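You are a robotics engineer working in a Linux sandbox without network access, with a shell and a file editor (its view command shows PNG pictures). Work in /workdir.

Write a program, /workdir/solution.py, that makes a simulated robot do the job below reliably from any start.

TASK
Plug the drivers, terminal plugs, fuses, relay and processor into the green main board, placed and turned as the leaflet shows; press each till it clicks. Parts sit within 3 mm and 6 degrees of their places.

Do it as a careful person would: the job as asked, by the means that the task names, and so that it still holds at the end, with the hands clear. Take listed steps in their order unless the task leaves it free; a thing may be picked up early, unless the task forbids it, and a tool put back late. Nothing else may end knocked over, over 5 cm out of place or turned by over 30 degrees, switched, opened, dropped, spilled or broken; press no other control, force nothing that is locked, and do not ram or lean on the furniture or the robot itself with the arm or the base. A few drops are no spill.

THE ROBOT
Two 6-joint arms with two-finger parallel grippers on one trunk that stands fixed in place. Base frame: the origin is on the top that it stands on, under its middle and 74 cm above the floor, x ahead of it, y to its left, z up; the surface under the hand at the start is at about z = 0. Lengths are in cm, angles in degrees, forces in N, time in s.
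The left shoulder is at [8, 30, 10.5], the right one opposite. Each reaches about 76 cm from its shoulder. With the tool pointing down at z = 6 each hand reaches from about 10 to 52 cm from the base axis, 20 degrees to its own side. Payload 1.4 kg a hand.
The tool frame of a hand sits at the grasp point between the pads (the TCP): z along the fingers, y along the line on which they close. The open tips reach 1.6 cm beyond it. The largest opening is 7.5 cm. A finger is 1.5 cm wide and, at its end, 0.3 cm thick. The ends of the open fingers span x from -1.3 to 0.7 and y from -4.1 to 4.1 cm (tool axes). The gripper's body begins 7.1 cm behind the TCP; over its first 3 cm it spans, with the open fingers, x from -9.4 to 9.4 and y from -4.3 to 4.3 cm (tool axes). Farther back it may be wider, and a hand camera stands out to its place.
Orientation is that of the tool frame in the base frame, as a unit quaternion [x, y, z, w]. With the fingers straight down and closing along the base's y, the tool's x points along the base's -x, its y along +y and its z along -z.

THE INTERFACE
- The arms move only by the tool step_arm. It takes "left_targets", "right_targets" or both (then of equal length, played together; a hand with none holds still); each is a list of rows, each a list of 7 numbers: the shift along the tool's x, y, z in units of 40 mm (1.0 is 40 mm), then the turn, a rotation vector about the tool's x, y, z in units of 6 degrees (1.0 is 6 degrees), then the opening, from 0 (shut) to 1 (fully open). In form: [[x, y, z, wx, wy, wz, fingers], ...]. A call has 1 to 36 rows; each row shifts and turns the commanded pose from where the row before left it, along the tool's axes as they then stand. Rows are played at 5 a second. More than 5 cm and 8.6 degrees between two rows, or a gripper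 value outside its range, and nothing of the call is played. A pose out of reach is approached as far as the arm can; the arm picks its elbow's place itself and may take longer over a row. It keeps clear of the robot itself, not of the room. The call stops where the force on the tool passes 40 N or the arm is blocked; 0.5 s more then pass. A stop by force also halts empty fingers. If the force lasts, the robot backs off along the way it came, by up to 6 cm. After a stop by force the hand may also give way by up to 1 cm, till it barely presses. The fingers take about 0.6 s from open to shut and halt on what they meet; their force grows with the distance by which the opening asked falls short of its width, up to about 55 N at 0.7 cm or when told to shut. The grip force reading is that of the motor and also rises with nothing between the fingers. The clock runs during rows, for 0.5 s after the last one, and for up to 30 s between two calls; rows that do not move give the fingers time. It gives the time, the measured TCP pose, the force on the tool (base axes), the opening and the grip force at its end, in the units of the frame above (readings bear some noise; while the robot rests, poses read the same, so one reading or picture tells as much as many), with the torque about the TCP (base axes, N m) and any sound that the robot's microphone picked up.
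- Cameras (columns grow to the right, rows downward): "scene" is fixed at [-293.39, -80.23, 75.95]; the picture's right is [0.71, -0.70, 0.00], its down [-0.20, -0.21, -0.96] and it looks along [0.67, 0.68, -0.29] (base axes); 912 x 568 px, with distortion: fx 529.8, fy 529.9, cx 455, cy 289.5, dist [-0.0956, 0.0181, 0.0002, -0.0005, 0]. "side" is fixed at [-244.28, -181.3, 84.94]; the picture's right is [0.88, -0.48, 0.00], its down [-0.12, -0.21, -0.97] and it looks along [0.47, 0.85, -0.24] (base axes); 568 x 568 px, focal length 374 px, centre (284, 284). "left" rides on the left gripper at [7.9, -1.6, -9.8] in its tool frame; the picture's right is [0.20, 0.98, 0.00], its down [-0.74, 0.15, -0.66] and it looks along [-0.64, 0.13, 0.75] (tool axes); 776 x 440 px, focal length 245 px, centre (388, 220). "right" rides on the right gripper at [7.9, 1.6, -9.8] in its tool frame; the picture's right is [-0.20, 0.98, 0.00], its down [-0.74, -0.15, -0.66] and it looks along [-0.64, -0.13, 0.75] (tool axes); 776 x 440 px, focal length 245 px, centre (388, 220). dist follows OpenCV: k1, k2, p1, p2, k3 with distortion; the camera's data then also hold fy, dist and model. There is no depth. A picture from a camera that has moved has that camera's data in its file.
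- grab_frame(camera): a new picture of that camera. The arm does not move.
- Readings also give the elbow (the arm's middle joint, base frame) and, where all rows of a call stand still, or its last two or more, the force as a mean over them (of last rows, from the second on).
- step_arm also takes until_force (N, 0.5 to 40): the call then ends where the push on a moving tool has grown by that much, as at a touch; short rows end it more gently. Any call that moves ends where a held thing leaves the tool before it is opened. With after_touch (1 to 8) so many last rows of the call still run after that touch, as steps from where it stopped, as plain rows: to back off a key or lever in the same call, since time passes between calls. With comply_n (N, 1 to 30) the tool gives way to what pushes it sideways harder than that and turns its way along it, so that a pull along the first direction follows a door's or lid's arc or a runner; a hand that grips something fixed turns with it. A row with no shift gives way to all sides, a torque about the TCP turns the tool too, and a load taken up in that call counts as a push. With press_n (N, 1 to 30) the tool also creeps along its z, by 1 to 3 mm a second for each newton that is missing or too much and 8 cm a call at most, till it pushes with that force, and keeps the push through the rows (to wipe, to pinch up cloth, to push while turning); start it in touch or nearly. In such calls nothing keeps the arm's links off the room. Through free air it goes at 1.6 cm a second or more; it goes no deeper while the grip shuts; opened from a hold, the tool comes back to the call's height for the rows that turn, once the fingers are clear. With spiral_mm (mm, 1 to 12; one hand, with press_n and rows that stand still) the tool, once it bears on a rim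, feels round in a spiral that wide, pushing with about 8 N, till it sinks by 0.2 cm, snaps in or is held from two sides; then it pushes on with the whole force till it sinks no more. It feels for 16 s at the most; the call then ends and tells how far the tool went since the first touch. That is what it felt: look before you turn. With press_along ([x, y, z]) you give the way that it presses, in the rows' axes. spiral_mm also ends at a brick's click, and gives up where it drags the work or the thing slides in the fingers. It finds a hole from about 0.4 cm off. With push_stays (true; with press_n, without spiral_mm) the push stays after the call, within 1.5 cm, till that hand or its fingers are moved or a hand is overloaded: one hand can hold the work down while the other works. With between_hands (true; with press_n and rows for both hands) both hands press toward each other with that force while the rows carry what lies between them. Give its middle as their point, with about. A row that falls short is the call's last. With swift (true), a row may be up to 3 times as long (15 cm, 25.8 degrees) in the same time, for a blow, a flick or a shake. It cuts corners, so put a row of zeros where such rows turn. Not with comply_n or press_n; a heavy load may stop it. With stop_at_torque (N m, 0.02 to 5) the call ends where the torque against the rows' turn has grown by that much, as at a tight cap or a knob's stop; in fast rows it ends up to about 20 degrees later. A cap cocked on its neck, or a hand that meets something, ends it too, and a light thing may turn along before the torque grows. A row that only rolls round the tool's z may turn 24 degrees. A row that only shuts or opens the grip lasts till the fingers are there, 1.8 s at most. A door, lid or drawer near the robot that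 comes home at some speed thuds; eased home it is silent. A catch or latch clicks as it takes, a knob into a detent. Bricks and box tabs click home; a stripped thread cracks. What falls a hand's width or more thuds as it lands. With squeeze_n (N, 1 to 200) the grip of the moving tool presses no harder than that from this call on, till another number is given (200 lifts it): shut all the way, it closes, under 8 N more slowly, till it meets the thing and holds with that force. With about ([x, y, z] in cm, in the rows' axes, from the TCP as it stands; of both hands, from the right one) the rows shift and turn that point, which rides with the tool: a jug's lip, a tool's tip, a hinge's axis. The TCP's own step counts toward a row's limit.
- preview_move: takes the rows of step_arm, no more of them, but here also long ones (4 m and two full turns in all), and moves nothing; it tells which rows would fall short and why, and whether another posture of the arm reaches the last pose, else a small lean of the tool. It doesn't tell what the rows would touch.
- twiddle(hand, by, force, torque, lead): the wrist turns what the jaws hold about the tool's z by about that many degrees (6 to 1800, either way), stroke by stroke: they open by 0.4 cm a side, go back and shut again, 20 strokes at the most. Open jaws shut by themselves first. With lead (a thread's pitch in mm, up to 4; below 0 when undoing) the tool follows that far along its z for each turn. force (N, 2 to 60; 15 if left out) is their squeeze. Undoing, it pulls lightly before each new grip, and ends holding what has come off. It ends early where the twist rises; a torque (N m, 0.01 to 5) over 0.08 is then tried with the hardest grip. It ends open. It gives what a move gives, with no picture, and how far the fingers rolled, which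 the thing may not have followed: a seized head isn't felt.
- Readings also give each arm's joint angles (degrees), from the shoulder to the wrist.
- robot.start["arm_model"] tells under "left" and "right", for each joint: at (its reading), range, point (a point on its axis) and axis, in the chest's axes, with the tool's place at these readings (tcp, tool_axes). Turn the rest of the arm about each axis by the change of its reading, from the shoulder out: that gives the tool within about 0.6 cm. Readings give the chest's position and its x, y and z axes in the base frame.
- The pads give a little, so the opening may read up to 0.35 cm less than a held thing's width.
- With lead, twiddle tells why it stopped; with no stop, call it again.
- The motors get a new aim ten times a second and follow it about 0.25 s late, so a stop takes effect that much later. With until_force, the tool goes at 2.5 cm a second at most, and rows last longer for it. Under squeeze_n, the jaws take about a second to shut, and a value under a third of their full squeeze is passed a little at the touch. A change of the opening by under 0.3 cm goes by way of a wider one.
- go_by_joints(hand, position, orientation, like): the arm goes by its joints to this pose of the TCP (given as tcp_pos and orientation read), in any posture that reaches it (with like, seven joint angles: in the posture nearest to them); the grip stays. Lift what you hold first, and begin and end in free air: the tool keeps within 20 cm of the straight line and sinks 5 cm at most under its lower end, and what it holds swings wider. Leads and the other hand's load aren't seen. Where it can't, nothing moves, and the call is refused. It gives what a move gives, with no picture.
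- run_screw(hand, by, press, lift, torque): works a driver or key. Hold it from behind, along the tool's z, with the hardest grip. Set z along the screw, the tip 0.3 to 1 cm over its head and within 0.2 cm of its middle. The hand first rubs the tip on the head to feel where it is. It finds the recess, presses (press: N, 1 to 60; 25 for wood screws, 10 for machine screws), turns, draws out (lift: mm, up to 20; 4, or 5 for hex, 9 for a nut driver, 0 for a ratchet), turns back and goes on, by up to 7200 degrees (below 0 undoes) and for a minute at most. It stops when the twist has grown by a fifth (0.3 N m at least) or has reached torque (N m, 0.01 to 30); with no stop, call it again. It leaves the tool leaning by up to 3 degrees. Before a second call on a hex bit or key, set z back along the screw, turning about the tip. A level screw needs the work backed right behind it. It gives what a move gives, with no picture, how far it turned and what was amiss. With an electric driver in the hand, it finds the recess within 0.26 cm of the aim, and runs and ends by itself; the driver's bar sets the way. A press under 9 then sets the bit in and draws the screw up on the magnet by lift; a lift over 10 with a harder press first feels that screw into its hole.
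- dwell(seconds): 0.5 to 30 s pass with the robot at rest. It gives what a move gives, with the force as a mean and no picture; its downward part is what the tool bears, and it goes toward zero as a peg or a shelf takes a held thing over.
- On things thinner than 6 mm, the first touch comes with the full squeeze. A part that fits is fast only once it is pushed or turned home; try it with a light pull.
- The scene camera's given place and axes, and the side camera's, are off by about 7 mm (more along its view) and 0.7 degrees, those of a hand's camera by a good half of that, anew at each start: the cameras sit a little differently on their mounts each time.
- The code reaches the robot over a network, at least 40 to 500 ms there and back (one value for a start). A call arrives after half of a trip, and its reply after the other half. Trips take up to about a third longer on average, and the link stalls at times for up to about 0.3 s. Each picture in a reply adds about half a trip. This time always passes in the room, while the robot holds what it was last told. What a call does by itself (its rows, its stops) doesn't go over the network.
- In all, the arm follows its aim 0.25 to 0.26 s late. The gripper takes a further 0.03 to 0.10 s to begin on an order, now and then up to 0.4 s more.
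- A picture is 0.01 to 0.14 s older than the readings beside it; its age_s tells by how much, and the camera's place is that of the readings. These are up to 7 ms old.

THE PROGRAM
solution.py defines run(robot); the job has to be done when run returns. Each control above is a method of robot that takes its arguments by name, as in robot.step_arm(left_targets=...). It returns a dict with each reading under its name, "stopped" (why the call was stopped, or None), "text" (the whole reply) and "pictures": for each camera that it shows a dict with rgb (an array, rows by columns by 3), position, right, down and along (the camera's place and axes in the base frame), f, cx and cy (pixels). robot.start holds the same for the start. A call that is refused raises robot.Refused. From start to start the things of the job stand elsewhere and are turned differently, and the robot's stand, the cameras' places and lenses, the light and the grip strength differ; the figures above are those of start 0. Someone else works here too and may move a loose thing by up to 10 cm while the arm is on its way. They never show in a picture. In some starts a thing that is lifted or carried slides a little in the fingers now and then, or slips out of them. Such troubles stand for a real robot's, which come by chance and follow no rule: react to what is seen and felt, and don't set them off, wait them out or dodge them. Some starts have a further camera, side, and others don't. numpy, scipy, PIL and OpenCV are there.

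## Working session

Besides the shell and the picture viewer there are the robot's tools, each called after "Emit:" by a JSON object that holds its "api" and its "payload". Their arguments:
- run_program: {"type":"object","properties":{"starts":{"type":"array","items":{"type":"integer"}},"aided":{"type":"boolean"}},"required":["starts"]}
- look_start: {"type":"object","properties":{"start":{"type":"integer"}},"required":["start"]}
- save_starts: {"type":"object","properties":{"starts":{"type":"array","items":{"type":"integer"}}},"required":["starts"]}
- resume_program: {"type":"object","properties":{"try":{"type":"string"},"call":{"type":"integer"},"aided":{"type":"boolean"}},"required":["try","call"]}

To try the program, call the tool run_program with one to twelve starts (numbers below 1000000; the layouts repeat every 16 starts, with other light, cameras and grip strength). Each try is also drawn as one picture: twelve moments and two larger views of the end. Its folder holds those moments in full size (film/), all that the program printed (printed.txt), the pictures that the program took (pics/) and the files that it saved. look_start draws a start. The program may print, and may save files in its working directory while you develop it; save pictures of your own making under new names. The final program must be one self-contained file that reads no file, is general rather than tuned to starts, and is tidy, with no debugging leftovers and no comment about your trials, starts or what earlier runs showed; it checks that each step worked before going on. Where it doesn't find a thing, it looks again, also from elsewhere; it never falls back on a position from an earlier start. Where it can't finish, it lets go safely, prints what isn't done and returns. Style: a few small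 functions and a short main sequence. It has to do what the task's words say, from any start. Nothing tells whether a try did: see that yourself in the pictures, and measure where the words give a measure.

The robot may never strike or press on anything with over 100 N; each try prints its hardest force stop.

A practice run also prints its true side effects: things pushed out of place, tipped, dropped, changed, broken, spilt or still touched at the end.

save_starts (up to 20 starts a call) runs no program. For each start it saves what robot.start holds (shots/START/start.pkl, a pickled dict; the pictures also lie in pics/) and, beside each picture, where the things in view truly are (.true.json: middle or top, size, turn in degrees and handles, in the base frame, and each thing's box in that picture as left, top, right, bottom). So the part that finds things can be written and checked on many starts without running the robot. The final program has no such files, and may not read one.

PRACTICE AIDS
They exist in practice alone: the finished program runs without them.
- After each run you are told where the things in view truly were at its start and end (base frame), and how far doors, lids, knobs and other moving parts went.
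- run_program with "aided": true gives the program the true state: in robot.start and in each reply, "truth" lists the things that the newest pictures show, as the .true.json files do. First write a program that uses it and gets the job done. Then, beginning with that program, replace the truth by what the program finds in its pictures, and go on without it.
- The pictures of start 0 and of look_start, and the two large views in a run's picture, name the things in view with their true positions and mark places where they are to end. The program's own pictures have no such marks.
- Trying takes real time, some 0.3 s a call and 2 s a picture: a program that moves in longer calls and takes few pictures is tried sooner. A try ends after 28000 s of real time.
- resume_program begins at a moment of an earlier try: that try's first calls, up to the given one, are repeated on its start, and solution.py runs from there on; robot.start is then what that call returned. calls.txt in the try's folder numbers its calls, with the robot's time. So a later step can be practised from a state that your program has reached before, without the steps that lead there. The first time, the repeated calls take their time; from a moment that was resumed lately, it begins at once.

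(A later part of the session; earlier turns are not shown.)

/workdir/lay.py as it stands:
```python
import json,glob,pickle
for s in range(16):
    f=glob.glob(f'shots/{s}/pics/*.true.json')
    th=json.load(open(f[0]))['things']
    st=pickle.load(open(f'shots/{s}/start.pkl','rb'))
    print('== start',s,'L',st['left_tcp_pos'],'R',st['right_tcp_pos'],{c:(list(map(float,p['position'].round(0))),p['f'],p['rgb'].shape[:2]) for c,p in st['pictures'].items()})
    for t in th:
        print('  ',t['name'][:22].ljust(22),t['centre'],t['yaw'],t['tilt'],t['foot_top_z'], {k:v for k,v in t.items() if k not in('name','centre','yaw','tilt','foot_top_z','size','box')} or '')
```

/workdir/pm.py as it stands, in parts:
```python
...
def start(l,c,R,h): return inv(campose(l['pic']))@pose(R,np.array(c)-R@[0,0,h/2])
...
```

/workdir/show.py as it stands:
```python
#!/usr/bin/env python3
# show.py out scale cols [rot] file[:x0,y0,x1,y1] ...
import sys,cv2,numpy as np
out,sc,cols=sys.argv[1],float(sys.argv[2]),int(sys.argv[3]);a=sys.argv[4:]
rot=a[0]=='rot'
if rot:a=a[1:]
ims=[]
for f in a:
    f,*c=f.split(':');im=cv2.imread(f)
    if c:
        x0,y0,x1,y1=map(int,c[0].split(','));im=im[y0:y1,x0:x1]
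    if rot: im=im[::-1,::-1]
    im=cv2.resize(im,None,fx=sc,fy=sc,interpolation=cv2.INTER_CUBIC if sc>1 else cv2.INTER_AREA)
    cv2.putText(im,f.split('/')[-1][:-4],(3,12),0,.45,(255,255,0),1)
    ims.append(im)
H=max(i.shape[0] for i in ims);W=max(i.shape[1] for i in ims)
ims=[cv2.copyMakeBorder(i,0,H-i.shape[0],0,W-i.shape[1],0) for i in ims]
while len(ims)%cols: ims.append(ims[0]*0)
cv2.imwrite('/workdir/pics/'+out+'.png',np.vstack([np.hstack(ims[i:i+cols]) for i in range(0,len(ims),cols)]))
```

```bash
cd /workdir && cat exp/base.py exp/p4.py km.py; python3 lay.py | head -50; ls runs/005_start15 runs/005_start15/* | head -30
```

```text
class X:
    def __init__(s,robot,h):
        s.robot=robot;s.h=h;s.r=robot.start;s.C=tcp(s.r,h);s.g=1;s.log=[]
    def play(s,rows,**kw):
        for i in range(0,len(rows),36):
            s.r=s.robot.step_arm(**{s.h+'_targets':rows[i:i+36]},**kw)
            if s.r['stopped']: print('STOP',s.r['stopped']);break
        return s.r
    def go(s,T,g=None,step=3.,ang=6.,**kw):
        if ik(s.h,T) is None: print('unreachable',T[:3,3]);return None
        if g is not None:s.g=g
        s.play(rows_to(s.C,T,s.g,step,ang),**kw);s.C=T
        return s.r
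    def jgo(s,T,g=None):
        if g is not None:s.g=g
        a,b=ik(s.h,s.C),ik(s.h,T)
        if b is None: print('unreachable',T[:3,3]);return None
        n=int(np.abs(a-b).sum()/7)+1
        P=[fk(s.h,a+(b-a)*i/n) for i in range(n+1)]
        s.play([row(x,y,s.g) for x,y in zip(P,P[1:])]);s.C=T
        return s.r
    def pic(s,tag=''):
        r=s.robot.grab_frame(camera=s.h)
        s.log.append(dict(tag=tag,pic=r['pictures'][s.h],tcp=tcp(s.r,s.h),q=joints(s.r,s.h),cmd=s.C,truth=r.get('truth'),w=s.r[s.h+'_grip_width']))
    def save(s,name='log.pkl'): pickle.dump(s.log,open(name,'wb'))
def run(robot):
    x=X(robot,'left');out=[]
    def to(q,n=1,rest=0):
        a=ik('left',x.C);P=[fk('left',a+(q-a)*i/n) for i in range(n+1)];P+=[P[-1]]*rest
        x.play([row(u,v,1) for u,v in zip(P,P[1:])]);x.C=P[-1]
        out.append((q,ik('left',tcp(x.r,'left')),joints(x.r,'left')));print(q-q0,out[-1][1]-q0,x.r['left_ft_force'])
    for T in(pose(down(30),[40,30,8]),):
        x.jgo(T);q0=ik('left',T)
        for seq in [(1.3,-1.1,.9,-.75,.6,-.45,.3,0),(.8,-.7,.6,-.5,.4,-.3,.2,0),(.6,-.6,.6,-.6,.6,-.6,.5,-.4,0),(.4,-.4,.4,-.4,.4,-.4,0)]:
            print('dither',seq)
            for k in range(3):
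                x.jgo(fk('left',q0+(-1)**k*2*np.array([1,1,-1,1,1,1])));x.jgo(T);a=diff(T,tcp(x.r,'left'))
                P=[x.C]+[fk('left',q0+a*np.array([1,1,-1,1,1,1])) for a in seq]
                x.play([row(u,v,1) for u,v in zip(P,P[1:])]);x.C=P[-1];print(a,diff(T,tcp(x.r,'left')),joints(x.r,'left')-q0)
    print('touch')
    x.jgo(pose(down(0,0),[24,42,8]),0);x.jgo(pose(down(0,0),[24,42,5]),0)
    def show(r): print(r['text'].split('right_tcp')[0].replace('\n',' | '),r['text'].split('chest axes')[1][50:],r['stopped'],[k for k in r if 'left' not in k and 'right' not in k])
    show(x.play([[0,0,.1,0,0,0,0]]*15,until_force=12))
    show(x.play([[0,0,0,0,0,0,0]]*3))
    for i in range(4): show(x.play([[0,0,.1,0,0,0,0]]))
    show(x.play([[0,0,-.5,0,0,0,0]]))
    show(x.play([[0,0,0,0,0,0,0]]*8,press_n=15))
    show(x.play([[0,0,-.5,0,0,0,0]]))
    r=robot.go_by_joints(hand='left',position=[24,42,8],orientation=[0,1,0,0]);show(r)
exec(open('src/kin0.py').read());exec(open('src/vis0.py').read())
from scipy.optimize import least_squares
D=pickle.load(open('d5/D.pkl','rb'));D5=[d for i,d in enumerate(D) if i not in(23,32,37) and i<42]
L=pickle.load(open('runs/004_start0/log.pkl','rb'));Ts=pickle.load(open('d4/Ts.pkl','rb'));ok=finger_mask('left',pad=14);B=pose(rz(133),[39.7,21.1,0])
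D4=[('',L[i]['q'],campose(L[i]['pic']),B@inv(fit(balance(L[i]['pic']['rgb']),ok,BOARD,Ts[i],(2,1,1,.6,.6),1))) for i in Ts]
LL=pickle.load(open('runs/005_start15/log.pkl','rb'))
np.set_printoptions(precision=4)
M=np.mean([inv(fk('left',l['q']))@campose(l['pic']) for l in LL[:46]],0);M=pose(Rot.from_matrix(M[:3,:3]).as_matrix(),M[:3,3]);print(M,Rot.from_matrix(M[:3,:3]).as_euler('ZXY',degrees=True))
R=pickle.load(open('runs/005_start15/logr.pkl','rb'));print(np.mean([inv(fk('right',l['q']))@campose(l['pic']) for l in R],0))
np.set_printoptions(precision=2)
def levers(q):
    s=1;R=ry(q[1]);p0=np.zeros(3);p1=R@[0,0,26.4];R=R@ry(q[2]-90);p2=p1+R@[24.5,0,6];R=R@ry(q[3]-90);p3=p2+R@[0,0,-7.4];ax=R[:,0]
    R=R@rx(q[4]-90);p4=p3+R@[0,0,-7]
    m=[(.5*(p1),1.4),(.5*(p1+p2),1.0),(.5*(p2+p3),.5),(p4,1.1)]
    t=lambda p,ms,a:sum(w*np.cross(c-p,[0,0,-.0981])@a for c,w in ms)
    y=np.array([0,1,0])
    return np.array([0,t(p0,m,y),t(p1,m[1:],y),t(p2,m[2:],y),t(p3,m[3:],ax),0])
sm=lambda v:pose(Rot.from_rotvec(v[3:],degrees=True).as_matrix(),v[:3])
for D in (D5,D4):
  Q=[ik('left',d[2]@inv(M)) for d in D]
  for name,sig in [('off+mount',[2]*6+[.4]*6+[1e-3]*6+[1e-3]*6),('+sag',[2]*6+[.4]*6+[1]*6+[1e-3]*6),('+base',[2]*6+[.4]*6+[1]*6+[.5]*6)]:
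    sig=np.array(sig)
    def err(v): return np.array([diff(d[3],pose(p=[6,30,0])@sm(v[18:])@pose(p=[-6,-30,0])@fk('left',q+v[:6]+v[12:18]*levers(q))@M@sm(v[6:12])) for q,d in zip(Q,D)])
    s=least_squares(lambda v:np.r_[(err(v)/[.04,.04,.04,.1,.1,.1]).ravel(),v/sig],np.zeros(24))
    print(name,'rms',err(s.x).std(0),'\n',s.x.reshape(4,6))
== start 0 L [39.46, 29.7, 11.39] R [30.71, -29.69, 12.11] {'scene': ([-293.0, -80.0, 76.0], 529.8, (568, 912)), 'right': ([23.0, -28.0, 22.0], 244.6, (440, 776)), 'left': ([32.0, 28.0, 21.0], 244.6, (440, 776)), 'side': ([-244.0, -181.0, 85.0], 374.1, (568, 568))}
   green main board       [39.7, 21.1, 1.4] 133.0 0 [0.0, 2.7] 
   motor driver           [43.5, 45.5, 1.2] -7.0 0 [0.0, 2.5] 
   motor driver           [54.9, 29.8, 1.2] -103.0 0 [0.0, 2.5] 
   motor driver           [45.9, 34.3, 1.2] -149.0 0 [0.0, 2.5] 
   motor driver           [75.9, 38.9, 1.2] -29.0 0 [0.0, 2.5] 
   motor driver           [73.5, 32.0, 1.2] 137.0 0 [0.0, 2.5] 
   motor driver           [71.1, 40.8, 1.1] 171.0 37 [-0.6, 2.8] 
   terminal plug          [16.5, -5.5, 1.3] 104.0 0 [0.0, 2.6] 
   terminal plug          [60.2, 14.3, 0.7] -49.0 90 [0.0, 1.4] 
   plug-in fuse           [55.5, 11.6, 0.4] 167.0 90 [0.0, 0.9] 
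   plug-in fuse           [66.2, 35.2, 1.8] -55.0 105 [1.0, 2.6] 
   power relay            [15.8, 10.0, 2.6] 153.0 0 [1.0, 4.3] 
   processor module       [12.0, 14.4, 1.0] -156.0 0 [0.0, 2.1] 
   drive unit parts board [59.2, 39.1, 1.0] -135.0 0 [0.0, 1.9] 
   drive unit parts board [23.1, 3.0, 1.0] -135.0 0 [0.0, 1.9] 
   drive unit leaflet     [62.1, -2.1, 13.3] -133.0 0 [0.0, 26.5] 
== start 1 L [18.77, 62.96, 10.81] R [38.76, -22.06, 11.76] {'scene': ([135.0, 77.0, 150.0], 552.0, (568, 912)), 'right': ([31.0, -20.0, 22.0], 244.6, (440, 776)), 'left': ([11.0, 61.0, 21.0], 244.6, (440, 776)), 'side': ([-301.0, 14.0, 51.0], 329.6, (568, 568))}
   green main board       [38.1, 23.1, 1.4] -138.0 0 [0.0, 2.7] 
   motor driver           [65.5, 46.3, 1.2] 133.0 0 [0.0, 2.5] 
   motor driver           [55.8, 44.3, 2.1] 74.0 37 [0.4, 3.8] 
   motor driver           [60.0, 54.7, 1.2] 166.0 0 [0.0, 2.5] 
   motor driver           [40.7, 45.5, 1.2] -129.0 0 [0.0, 2.5] 
   motor driver           [35.6, 40.1, 1.2] 134.0 0 [0.0, 2.5] 
   motor driver           [51.1, 53.2, 1.2] 14.0 0 [0.0, 2.5] 
   terminal plug          [10.5, 2.8, 1.3] 105.0 0 [0.0, 2.6] 
   terminal plug          [46.6, 8.0, 1.3] -44.0 0 [0.0, 2.6] 
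   terminal plug          [37.3, -2.9, 1.3] -157.0 0 [0.0, 2.6] 
   terminal plug          [18.3, 21.8, 1.3] 97.0 0 [0.0, 2.6] 
   terminal plug          [32.6, -7.8, 1.3] 93.0 0 [0.0, 2.6] 
   terminal plug          [11.2, 11.7, 1.3] -148.0 0 [0.0, 2.6] 
   plug-in fuse           [64.4, 25.7, 1.1] 177.0 73 [-0.2, 2.5] 
   plug-in fuse           [60.1, 24.7, 0.4] -31.0 90 [0.0, 0.9] 
   power relay            [40.1, 5.9, 1.6] -81.0 0 [0.0, 3.3] 
== start 2 L [39.77, 29.68, 12.24] R [30.56, -29.72, 12.45] {'scene': ([-274.0, 58.0, 138.0], 327.3, (568, 912)), 'right': ([23.0, -28.0, 22.0], 244.6, (440, 776)), 'left': ([32.0, 28.0, 22.0], 244.6, (440, 776)), 'side': ([-60.0, 275.0, 74.0], 292.2, (568, 568))}
   green main board       [41.0, 21.5, 1.4] -136.0 0 [0.0, 2.7] 
   motor driver           [50.9, 13.6, 1.2] 143.0 0 [0.0, 2.5] 
   motor driver           [64.5, 19.1, 1.2] 67.0 0 [0.0, 2.5] 
   motor driver           [73.9, 29.6, 1.2] 25.0 0 [0.0, 2.5] 
   motor driver           [51.9, 48.3, 2.2] 155.0 0 [1.0, 3.5] 
   motor driver           [39.2, 43.1, 1.2] 113.0 0 [0.0, 2.5] 
   terminal plug          [45.5, 0.4, 1.3] -145.0 0 [0.0, 2.6] 
   terminal plug          [49.1, 2.8, 1.3] -20.0 0 [0.0, 2.6] 
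   terminal plug          [34.6, 39.7, 1.3] -110.0 0 [0.0, 2.6] 
   plug-in fuse           [70.9, 40.3, 0.4] -32.0 90 [0.0, 0.9] 
   plug-in fuse           [58.3, 19.1, 0.4] -20.0 90 [0.0, 0.9] 
   processor module       [29.2, 33.9, 1.0] 100.0 0 [0.0, 2.1] 
   drive unit parts board [59.2, 38.2, 1.0] -134.0 0 [0.0, 1.9] 
   drive unit parts board [28.0, -2.0, 1.0] -134.0 0 [0.0, 1.9] 
   drive unit leaflet     [60.4, -4.1, 13.3] -136.0 0 [0.0, 26.5] 
runs/005_start15/calls.txt
runs/005_start15/film.png
runs/005_start15/log.pkl
runs/005_start15/logr.pkl
runs/005_start15/printed.txt
runs/005_start15/solution.py

runs/005_start15:
calls.txt
film
film.png
log.pkl
logr.pkl
pics
printed.txt
solution.py

runs/005_start15/film:
00_0s.png
01_20s.png
02_37s.png
03_55s.png
04_75s.png
05_94s.png
06_123s.png
07_146s.png
08_175s.png
09_208s.png
10_248s.png
11_288s.pngTraceback (most recent call last):
  File "/workdir/lay.py", line 6, in <module>
    print('== start',s,'L',st['left_tcp_pos'],'R',st['right_tcp_pos'],{c:(list(map(float,p['position'].round(0))),p['f'],p['rgb'].shape[:2]) for c,p in st['pictures'].items()})
    ~~~~~^^^^^^^^^^^^^^^^^^^^^^^^^^^^^^^^^^^^^^^^^^^^^^^^^^^^^^^^^^^^^^^^^^^^^^^^^^^^^^^^^^^^^^^^^^^^^^^^^^^^^^^^^^^^^^^^^^^^^^^^^^^^^^^^^^^^^^^^^^^^^^^^^^^^^^^^^^^^^^^^^^^^^^^
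BrokenPipeError: [Errno 32] Broken pipe
```

View /workdir/start0/pics/000_left.png

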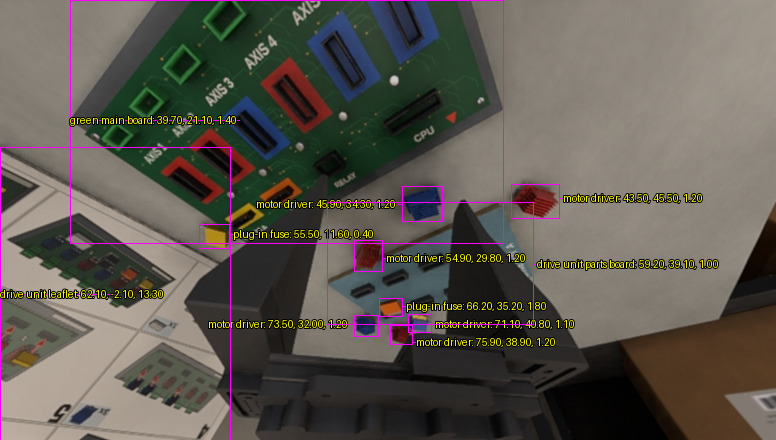

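```bash
cd /workdir && fs=""; for s in 0 1 2 3 5 7 8 10 15; do fs="$fs shots/$s/pics/000_left.png"; done; for s in 4 6 9 11 12 13 14; do fs="$fs shots/$s/pics/000_right.png"; done; ./show.py a 0.5 4 rot $fs; cat shots/0/pics/000_left.true.json | head -c 900; cat runs/007_start0/printed.txt | tail -12 | cut -c1-700
```

```text
{"time_s": 0.0, "things": [{"name": "green main board", "centre": [39.7, 21.1, 1.4], "size": [30.0, 18.0, 2.7], "yaw": 133.0, "tilt": 0, "foot_top_z": [0.0, 2.7], "box": [70, 0, 503, 243]}, {"name": "motor driver", "centre": [43.5, 45.5, 1.2], "size": [2.4, 3.6, 2.4], "yaw": -7.0, "tilt": 0, "foot_top_z": [0.0, 2.5], "box": [511, 184, 559, 218]}, {"name": "motor driver", "centre": [54.9, 29.8, 1.2], "size": [2.4, 3.6, 2.4], "yaw": -103.0, "tilt": 0, "foot_top_z": [0.0, 2.5], "box": [354, 240, 382, 271]}, {"name": "motor driver", "centre": [45.9, 34.3, 1.2], "size": [2.4, 3.6, 2.4], "yaw": -149.0, "tilt": 0, "foot_top_z": [0.0, 2.5], "box": [402, 186, 442, 221]}, {"name": "motor driver", "centre": [75.9, 38.9, 1.2], "size": [2.4, 3.6, 2.4], "yaw": -29.0, "tilt": 0, "foot_top_z": [0.0, 2.5], "box": [390, 325, 412, 344]}, {"name": "motor driver", "centre": [73.5, 32.0, 1.2], "size": [2.4, 3STOP stopped in row 13 (left hand): the force on the tool changed by as much as was asked; the commanded pose now lies on the row's line, as far along as the tool got
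t: 65.5 | left_tcp_pos: [23.79, 41.99, 1.76] | left_orientation: [-0.002, 1.0, -0.002, -0.003] | left_ft_force: [0.5, -0.7, 0.8] | left_ft_torque: [-0.01, 0.09, 0.05] | left_grip_width: 0.01 | left_finger_force: 42.0 | left_joint angles: [-28.4, 1.7, 0.0, 128.2, 50.5, 90.0, -28.2] | left_elbow: [8.52, 31.28, 37.08] |  0]]
stopped in row 13 (left hand): the force on the tool changed by as much as was asked; the commanded pose now lies on the row's line, as far along as the tool got stopped in row 13 (left hand): the force on the tool changed by as much as was asked; the commanded pose now lies on the row's line, as far along as the tool got ['stopped', 'text', 't', 'chest position', 'chest axes', 'truth', 'pictures']
t: 66.8 | left_tcp_pos: [23.82, 41.95, 1.75] | left_orientation: [0.0, 1.0, -0.002, -0.004] | left_ft_force: [-1.4, -0.5, 0.9] | left_mean force: [-2.08, -0.84, 0.17] | left_ft_torque: [-0.05, 0.01, -0.03] | left_grip_width: 0.01 | left_finger_force: 43.0 | left_joint angles: [-28.3, 1.8, 0.0, 128.2, 50.5, 90.0, -28.2] | left_elbow: [8.52, 31.28, 37.08] |  0]] None ['stopped', 'text', 't', 'chest position', 'chest axes', 'truth', 'pictures']
t: 67.7 | left_tcp_pos: [23.92, 42.04, 1.67] | left_orientation: [-0.001, 1.0, -0.001, -0.002] | left_ft_force: [-0.1, -0.4, 4.3] | left_ft_torque: [0.09, -0.05, -0.02] | left_grip_width: 0.01 | left_finger_force: 42.5 | left_joint angles: [-28.4, 1.9, 0.0, 128.2, 50.1, 90.0, -28.3] | left_elbow: [8.35, 31.43, 36.94] |  001, 1.0]] None ['stopped', 'text', 't', 'chest position', 'chest axes', 'truth', 'pictures']
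t: 68.6 | left_tcp_pos: [23.92, 42.05, 1.65] | left_orientation: [-0.001, 1.0, -0.001, -0.002] | left_ft_force: [1.6, 0.3, 9.0] | left_ft_torque: [-0.02, 0.03, -0.01] | left_grip_width: 0.01 | left_finger_force: 42.3 | left_joint angles: [-28.4, 2.0, 0.0, 128.2, 50.1, 90.0, -28.3] | left_elbow: [8.47, 31.3, 36.75] |  1, -0.0001, 1.0]] None ['stopped', 'text', 't', 'chest position', 'chest axes', 'truth', 'pictures']
t: 69.5 | left_tcp_pos: [23.95, 42.01, 1.63] | left_orientation: [0.0, 1.0, 0.0, -0.002] | left_ft_force: [1.3, -0.8, 12.6] | left_ft_torque: [-0.06, 0.01, -0.02] | left_grip_width: 0.01 | left_finger_force: 42.0 | left_joint angles: [-28.2, 2.0, 0.0, 128.3, 50.0, 90.1, -28.2] | left_elbow: [8.47, 31.3, 36.75] |  1, -0.0002, 1.0]] None ['stopped', 'text', 't', 'chest position', 'chest axes', 'truth', 'pictures']
t: 70.4 | left_tcp_pos: [23.94, 42.02, 1.62] | left_orientation: [0.0, 1.0, 0.001, -0.002] | left_ft_force: [1.1, -0.9, 15.7] | left_ft_torque: [0.0, -0.02, -0.04] | left_grip_width: 0.01 | left_finger_force: 42.0 | left_joint angles: [-28.2, 1.8, 0.0, 128.4, 49.9, 90.1, -28.2] | left_elbow: [8.53, 31.25, 36.78] |  1, -0.0002, 1.0]] None ['stopped', 'text', 't', 'chest position', 'chest axes', 'truth', 'pictures']
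t: 71.3 | left_tcp_pos: [23.54, 41.94, 1.83] | left_orientation: [-0.001, 1.0, -0.003, -0.009] | left_ft_force: [-0.2, -1.3, -2.9] | left_ft_torque: [0.01, -0.02, 0.05] | left_grip_width: 0.01 | left_finger_force: 41.9 | left_joint angles: [-28.5, 1.7, 0.0, 128.2, 51.2, 90.1, -28.4] | left_elbow: [8.35, 31.38, 36.84] |  0]] None ['stopped', 'text', 't', 'chest position', 'chest axes', 'truth', 'pictures']
t: 73.6 | left_tcp_pos: [23.98, 42.17, 1.65] | left_orientation: [-0.001, 1.0, 0.002, 0.0] | left_ft_force: [1.7, -0.9, 14.9] | left_mean force: [1.02, -0.47, 12.34] | left_ft_torque: [-0.06, -0.04, 0.02] | left_grip_width: 0.01 | left_finger_force: 41.9 | left_joint angles: [-28.5, 1.9, 0.0, 128.3, 49.7, 90.1, -28.4] | left_elbow: [8.61, 31.57, 37.14] |  1, -0.0002, 1.0]] None ['stopped', 'text', 't', 'chest position', 'chest axes', 'truth', 'pictures']
t: 74.5 | left_tcp_pos: [23.64, 42.01, 1.79] | left_orientation: [-0.001, 1.0, -0.003, -0.007] | left_ft_force: [-3.4, -2.6, -2.0] | left_ft_torque: [0.03, -0.03, 0.05] | left_grip_width: 0.01 | left_finger_force: 42.2 | left_joint angles: [-28.5, 1.8, 0.0, 128.2, 50.9, 90.1, -28.4] | left_elbow: [8.42, 30.98, 36.92] |  0]] None ['stopped', 'text', 't', 'chest position', 'chest axes', 'truth', 'pictures']
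t: 75.5 | left_tcp_pos: [23.89, 42.0, 7.79] | left_orientation: [-0.001, 1.0, 0.0, -0.003] | left_ft_force: [-1.1, -1.5, -2.5] | left_ft_torque: [0.02, -0.06, 0.01] | left_grip_width: 0.01 | left_finger_force: 42.3 | left_joint angles: [-28.2, -2.7, 0.0, 118.1, 64.9, 90.1, -28.1] | left_elbow: [6.89, 30.37, 36.79] |  0]] None ['stopped', 'text', 't', 'chest position', 'chest axes', 'truth', 'pictures']
```

View /workdir/pics/a.png

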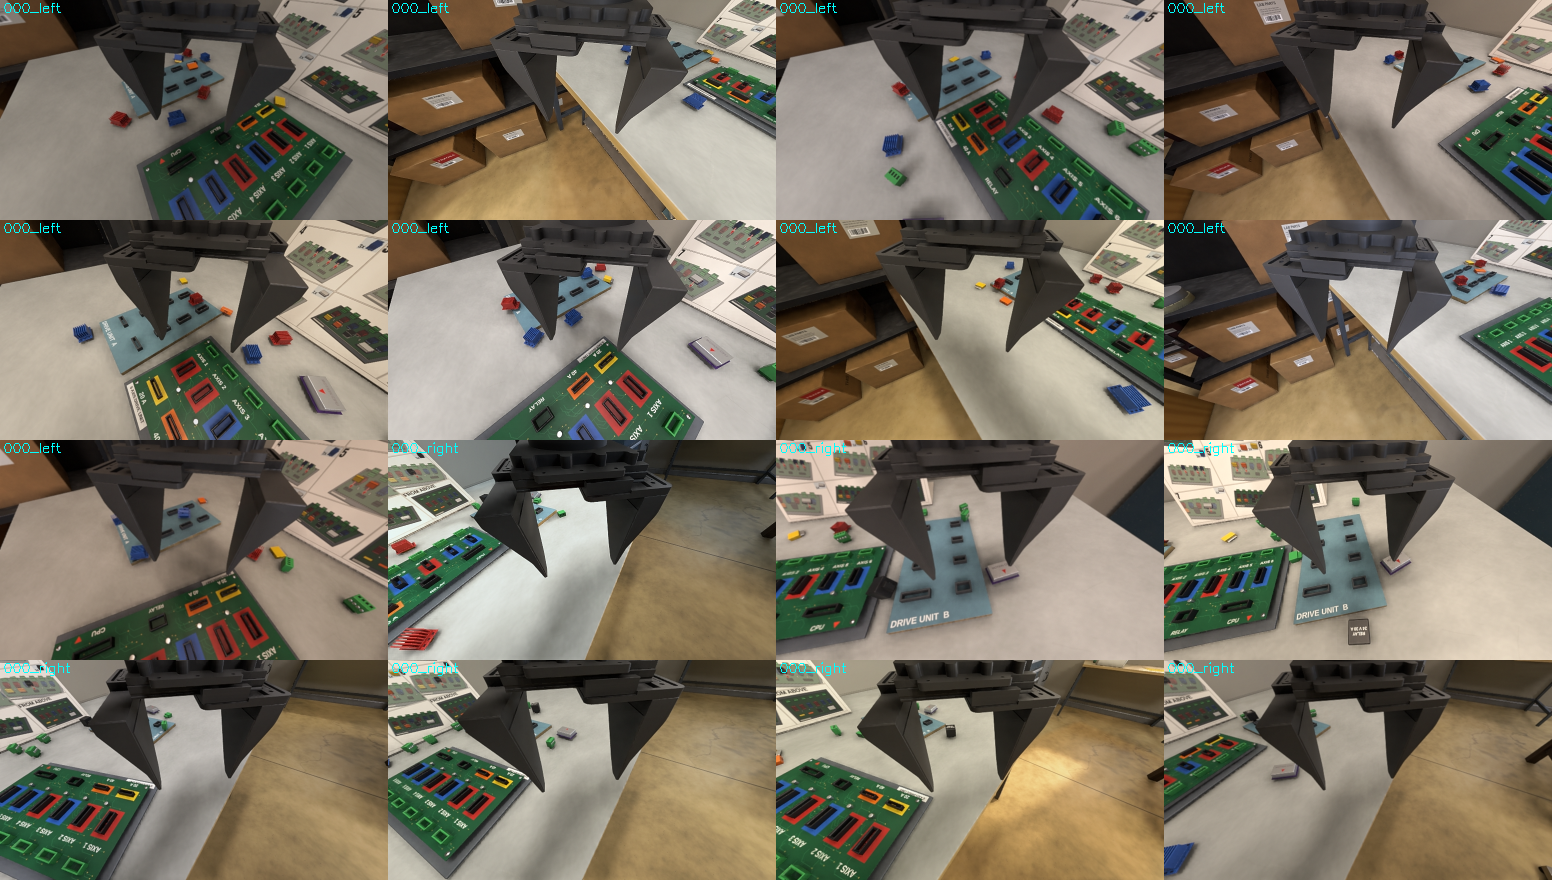

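```bash
cd /workdir && cat > t.py <<'E'
exec(open('src/kin0.py').read());exec(open('src/vis0.py').read())
L=pickle.load(open('runs/005_start15/log.pkl','rb'))
print({k:v for k,v in L[3]['pic'].items() if k!='rgb'})
for l in L[::5]:
    im=np.float32(l['pic']['rgb']);px=im[:260:4,::4].reshape(-1,3);v=px.mean(1)
    g=px[(np.ptp(px,axis=1)<.3*v)&(v>70)]
    gr=px[(px[:,1]>1.3*px[:,0])&(px[:,1]>1.3*px[:,2])]
    print(len(g),np.median(g,0),np.median(gr,0) if len(gr) else 0,im.mean())
E
python3 t.py; ls d5 | head -70 | tr '\n' ' '; ./show.py a 1 2 rot d5/58.png d5/61.png d5/63.png d5/20.png
```

```text
{'position': array([22.56, 32.9 , 18.99]), 'right': array([-0.78,  0.62,  0.09]), 'down': array([0.51, 0.55, 0.66]), 'along': array([ 0.36,  0.56, -0.74]), 'f': 244.6, 'cx': 388.0, 'cy': 220.0, 'age_s': 0.098}
6967 [174. 156. 137.] [44. 72. 45.] 108.071205
5770 [149. 133. 117.] [34. 66. 39.] 80.81198
8082 [151. 135. 120.] [43. 69. 43.] 96.23649
8117 [160. 143. 127.] [31. 56. 33.] 91.375984
7299 [178. 159. 140.] [56. 82. 54.] 113.31639
7168 [180. 161. 143.] [52. 81. 51.] 106.81628
4053 [165. 148. 131.] [37. 66. 40.] 76.416855
8271 [185. 166. 149.] [51. 80. 50.] 112.60559
6455 [179. 160. 142.] [38. 68. 41.] 102.41278
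6335 [180. 161. 143.] [38. 69. 41.] 102.53244
6576 [185. 166. 147.] [39. 71. 43.] 106.316246
6381 [161. 144. 128.] [33. 60. 36.] 91.26384
9289 [145. 129. 113.] [ 56. 100.  52.] 98.737114
0.png 1.png 10.png 11.png 12.png 13.png 14.png 15.png 16.png 17.png 18.png 19.png 2.png 20.png 21.png 22.png 23.png 24.png 25.png 26.png 27.png 28.png 29.png 3.png 30.png 31.png 32.png 33.png 34.png 35.png 36.png 37.png 38.png 39.png 4.png 40.png 41.png 42.png 43.png 44.png 45.png 46.png 47.png 48.png 49.png 5.png 50.png 51.png 52.png 53.png 54.png 55.png 56.png 57.png 58.png 59.png 6.png 60.png 61.png 62.png 63.png 64.png 65.png 66.png 67.png 68.png 69.png 7.png 70.png 71.png 
```

```bash
cd /workdir && python3 -c "
import pickle
L=pickle.load(open('runs/005_start15/log.pkl','rb'))
print({k:v.tolist() if hasattr(v,'tolist') else v for k,v in L[3]['pic'].items() if k!='rgb'})
s=pickle.load(open('shots/0/start.pkl','rb'));print(s['left_orientation'],s['left_tcp_pos'])"; ls runs/005_start15/pics | head; du -sh runs/*; df -h /workdir
```

```text
{'position': [22.56, 32.9, 18.99], 'right': [-0.778, 0.6216, 0.0912], 'down': [0.5133, 0.5452, 0.6628], 'along': [0.3623, 0.5625, -0.7433], 'f': 244.6, 'cx': 388.0, 'cy': 220.0, 'age_s': 0.098}
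[-0.001, 1.0, -0.001, -0.017] [39.46, 29.7, 11.39]
000_left.json
000_left.png
000_right.json
000_right.png
000_scene.json
000_scene.png
000_side.json
000_side.png
003_left.json
003_left.png
1.9M	runs/002_start1
11M	runs/003_start0
68M	runs/004_start0
112M	runs/005_start15
6.4M	runs/006_start0
6.4M	runs/007_start0
Filesystem      Size  Used Avail Use% Mounted on
/dev/vda        252G  1.8G   80G   3% /
```

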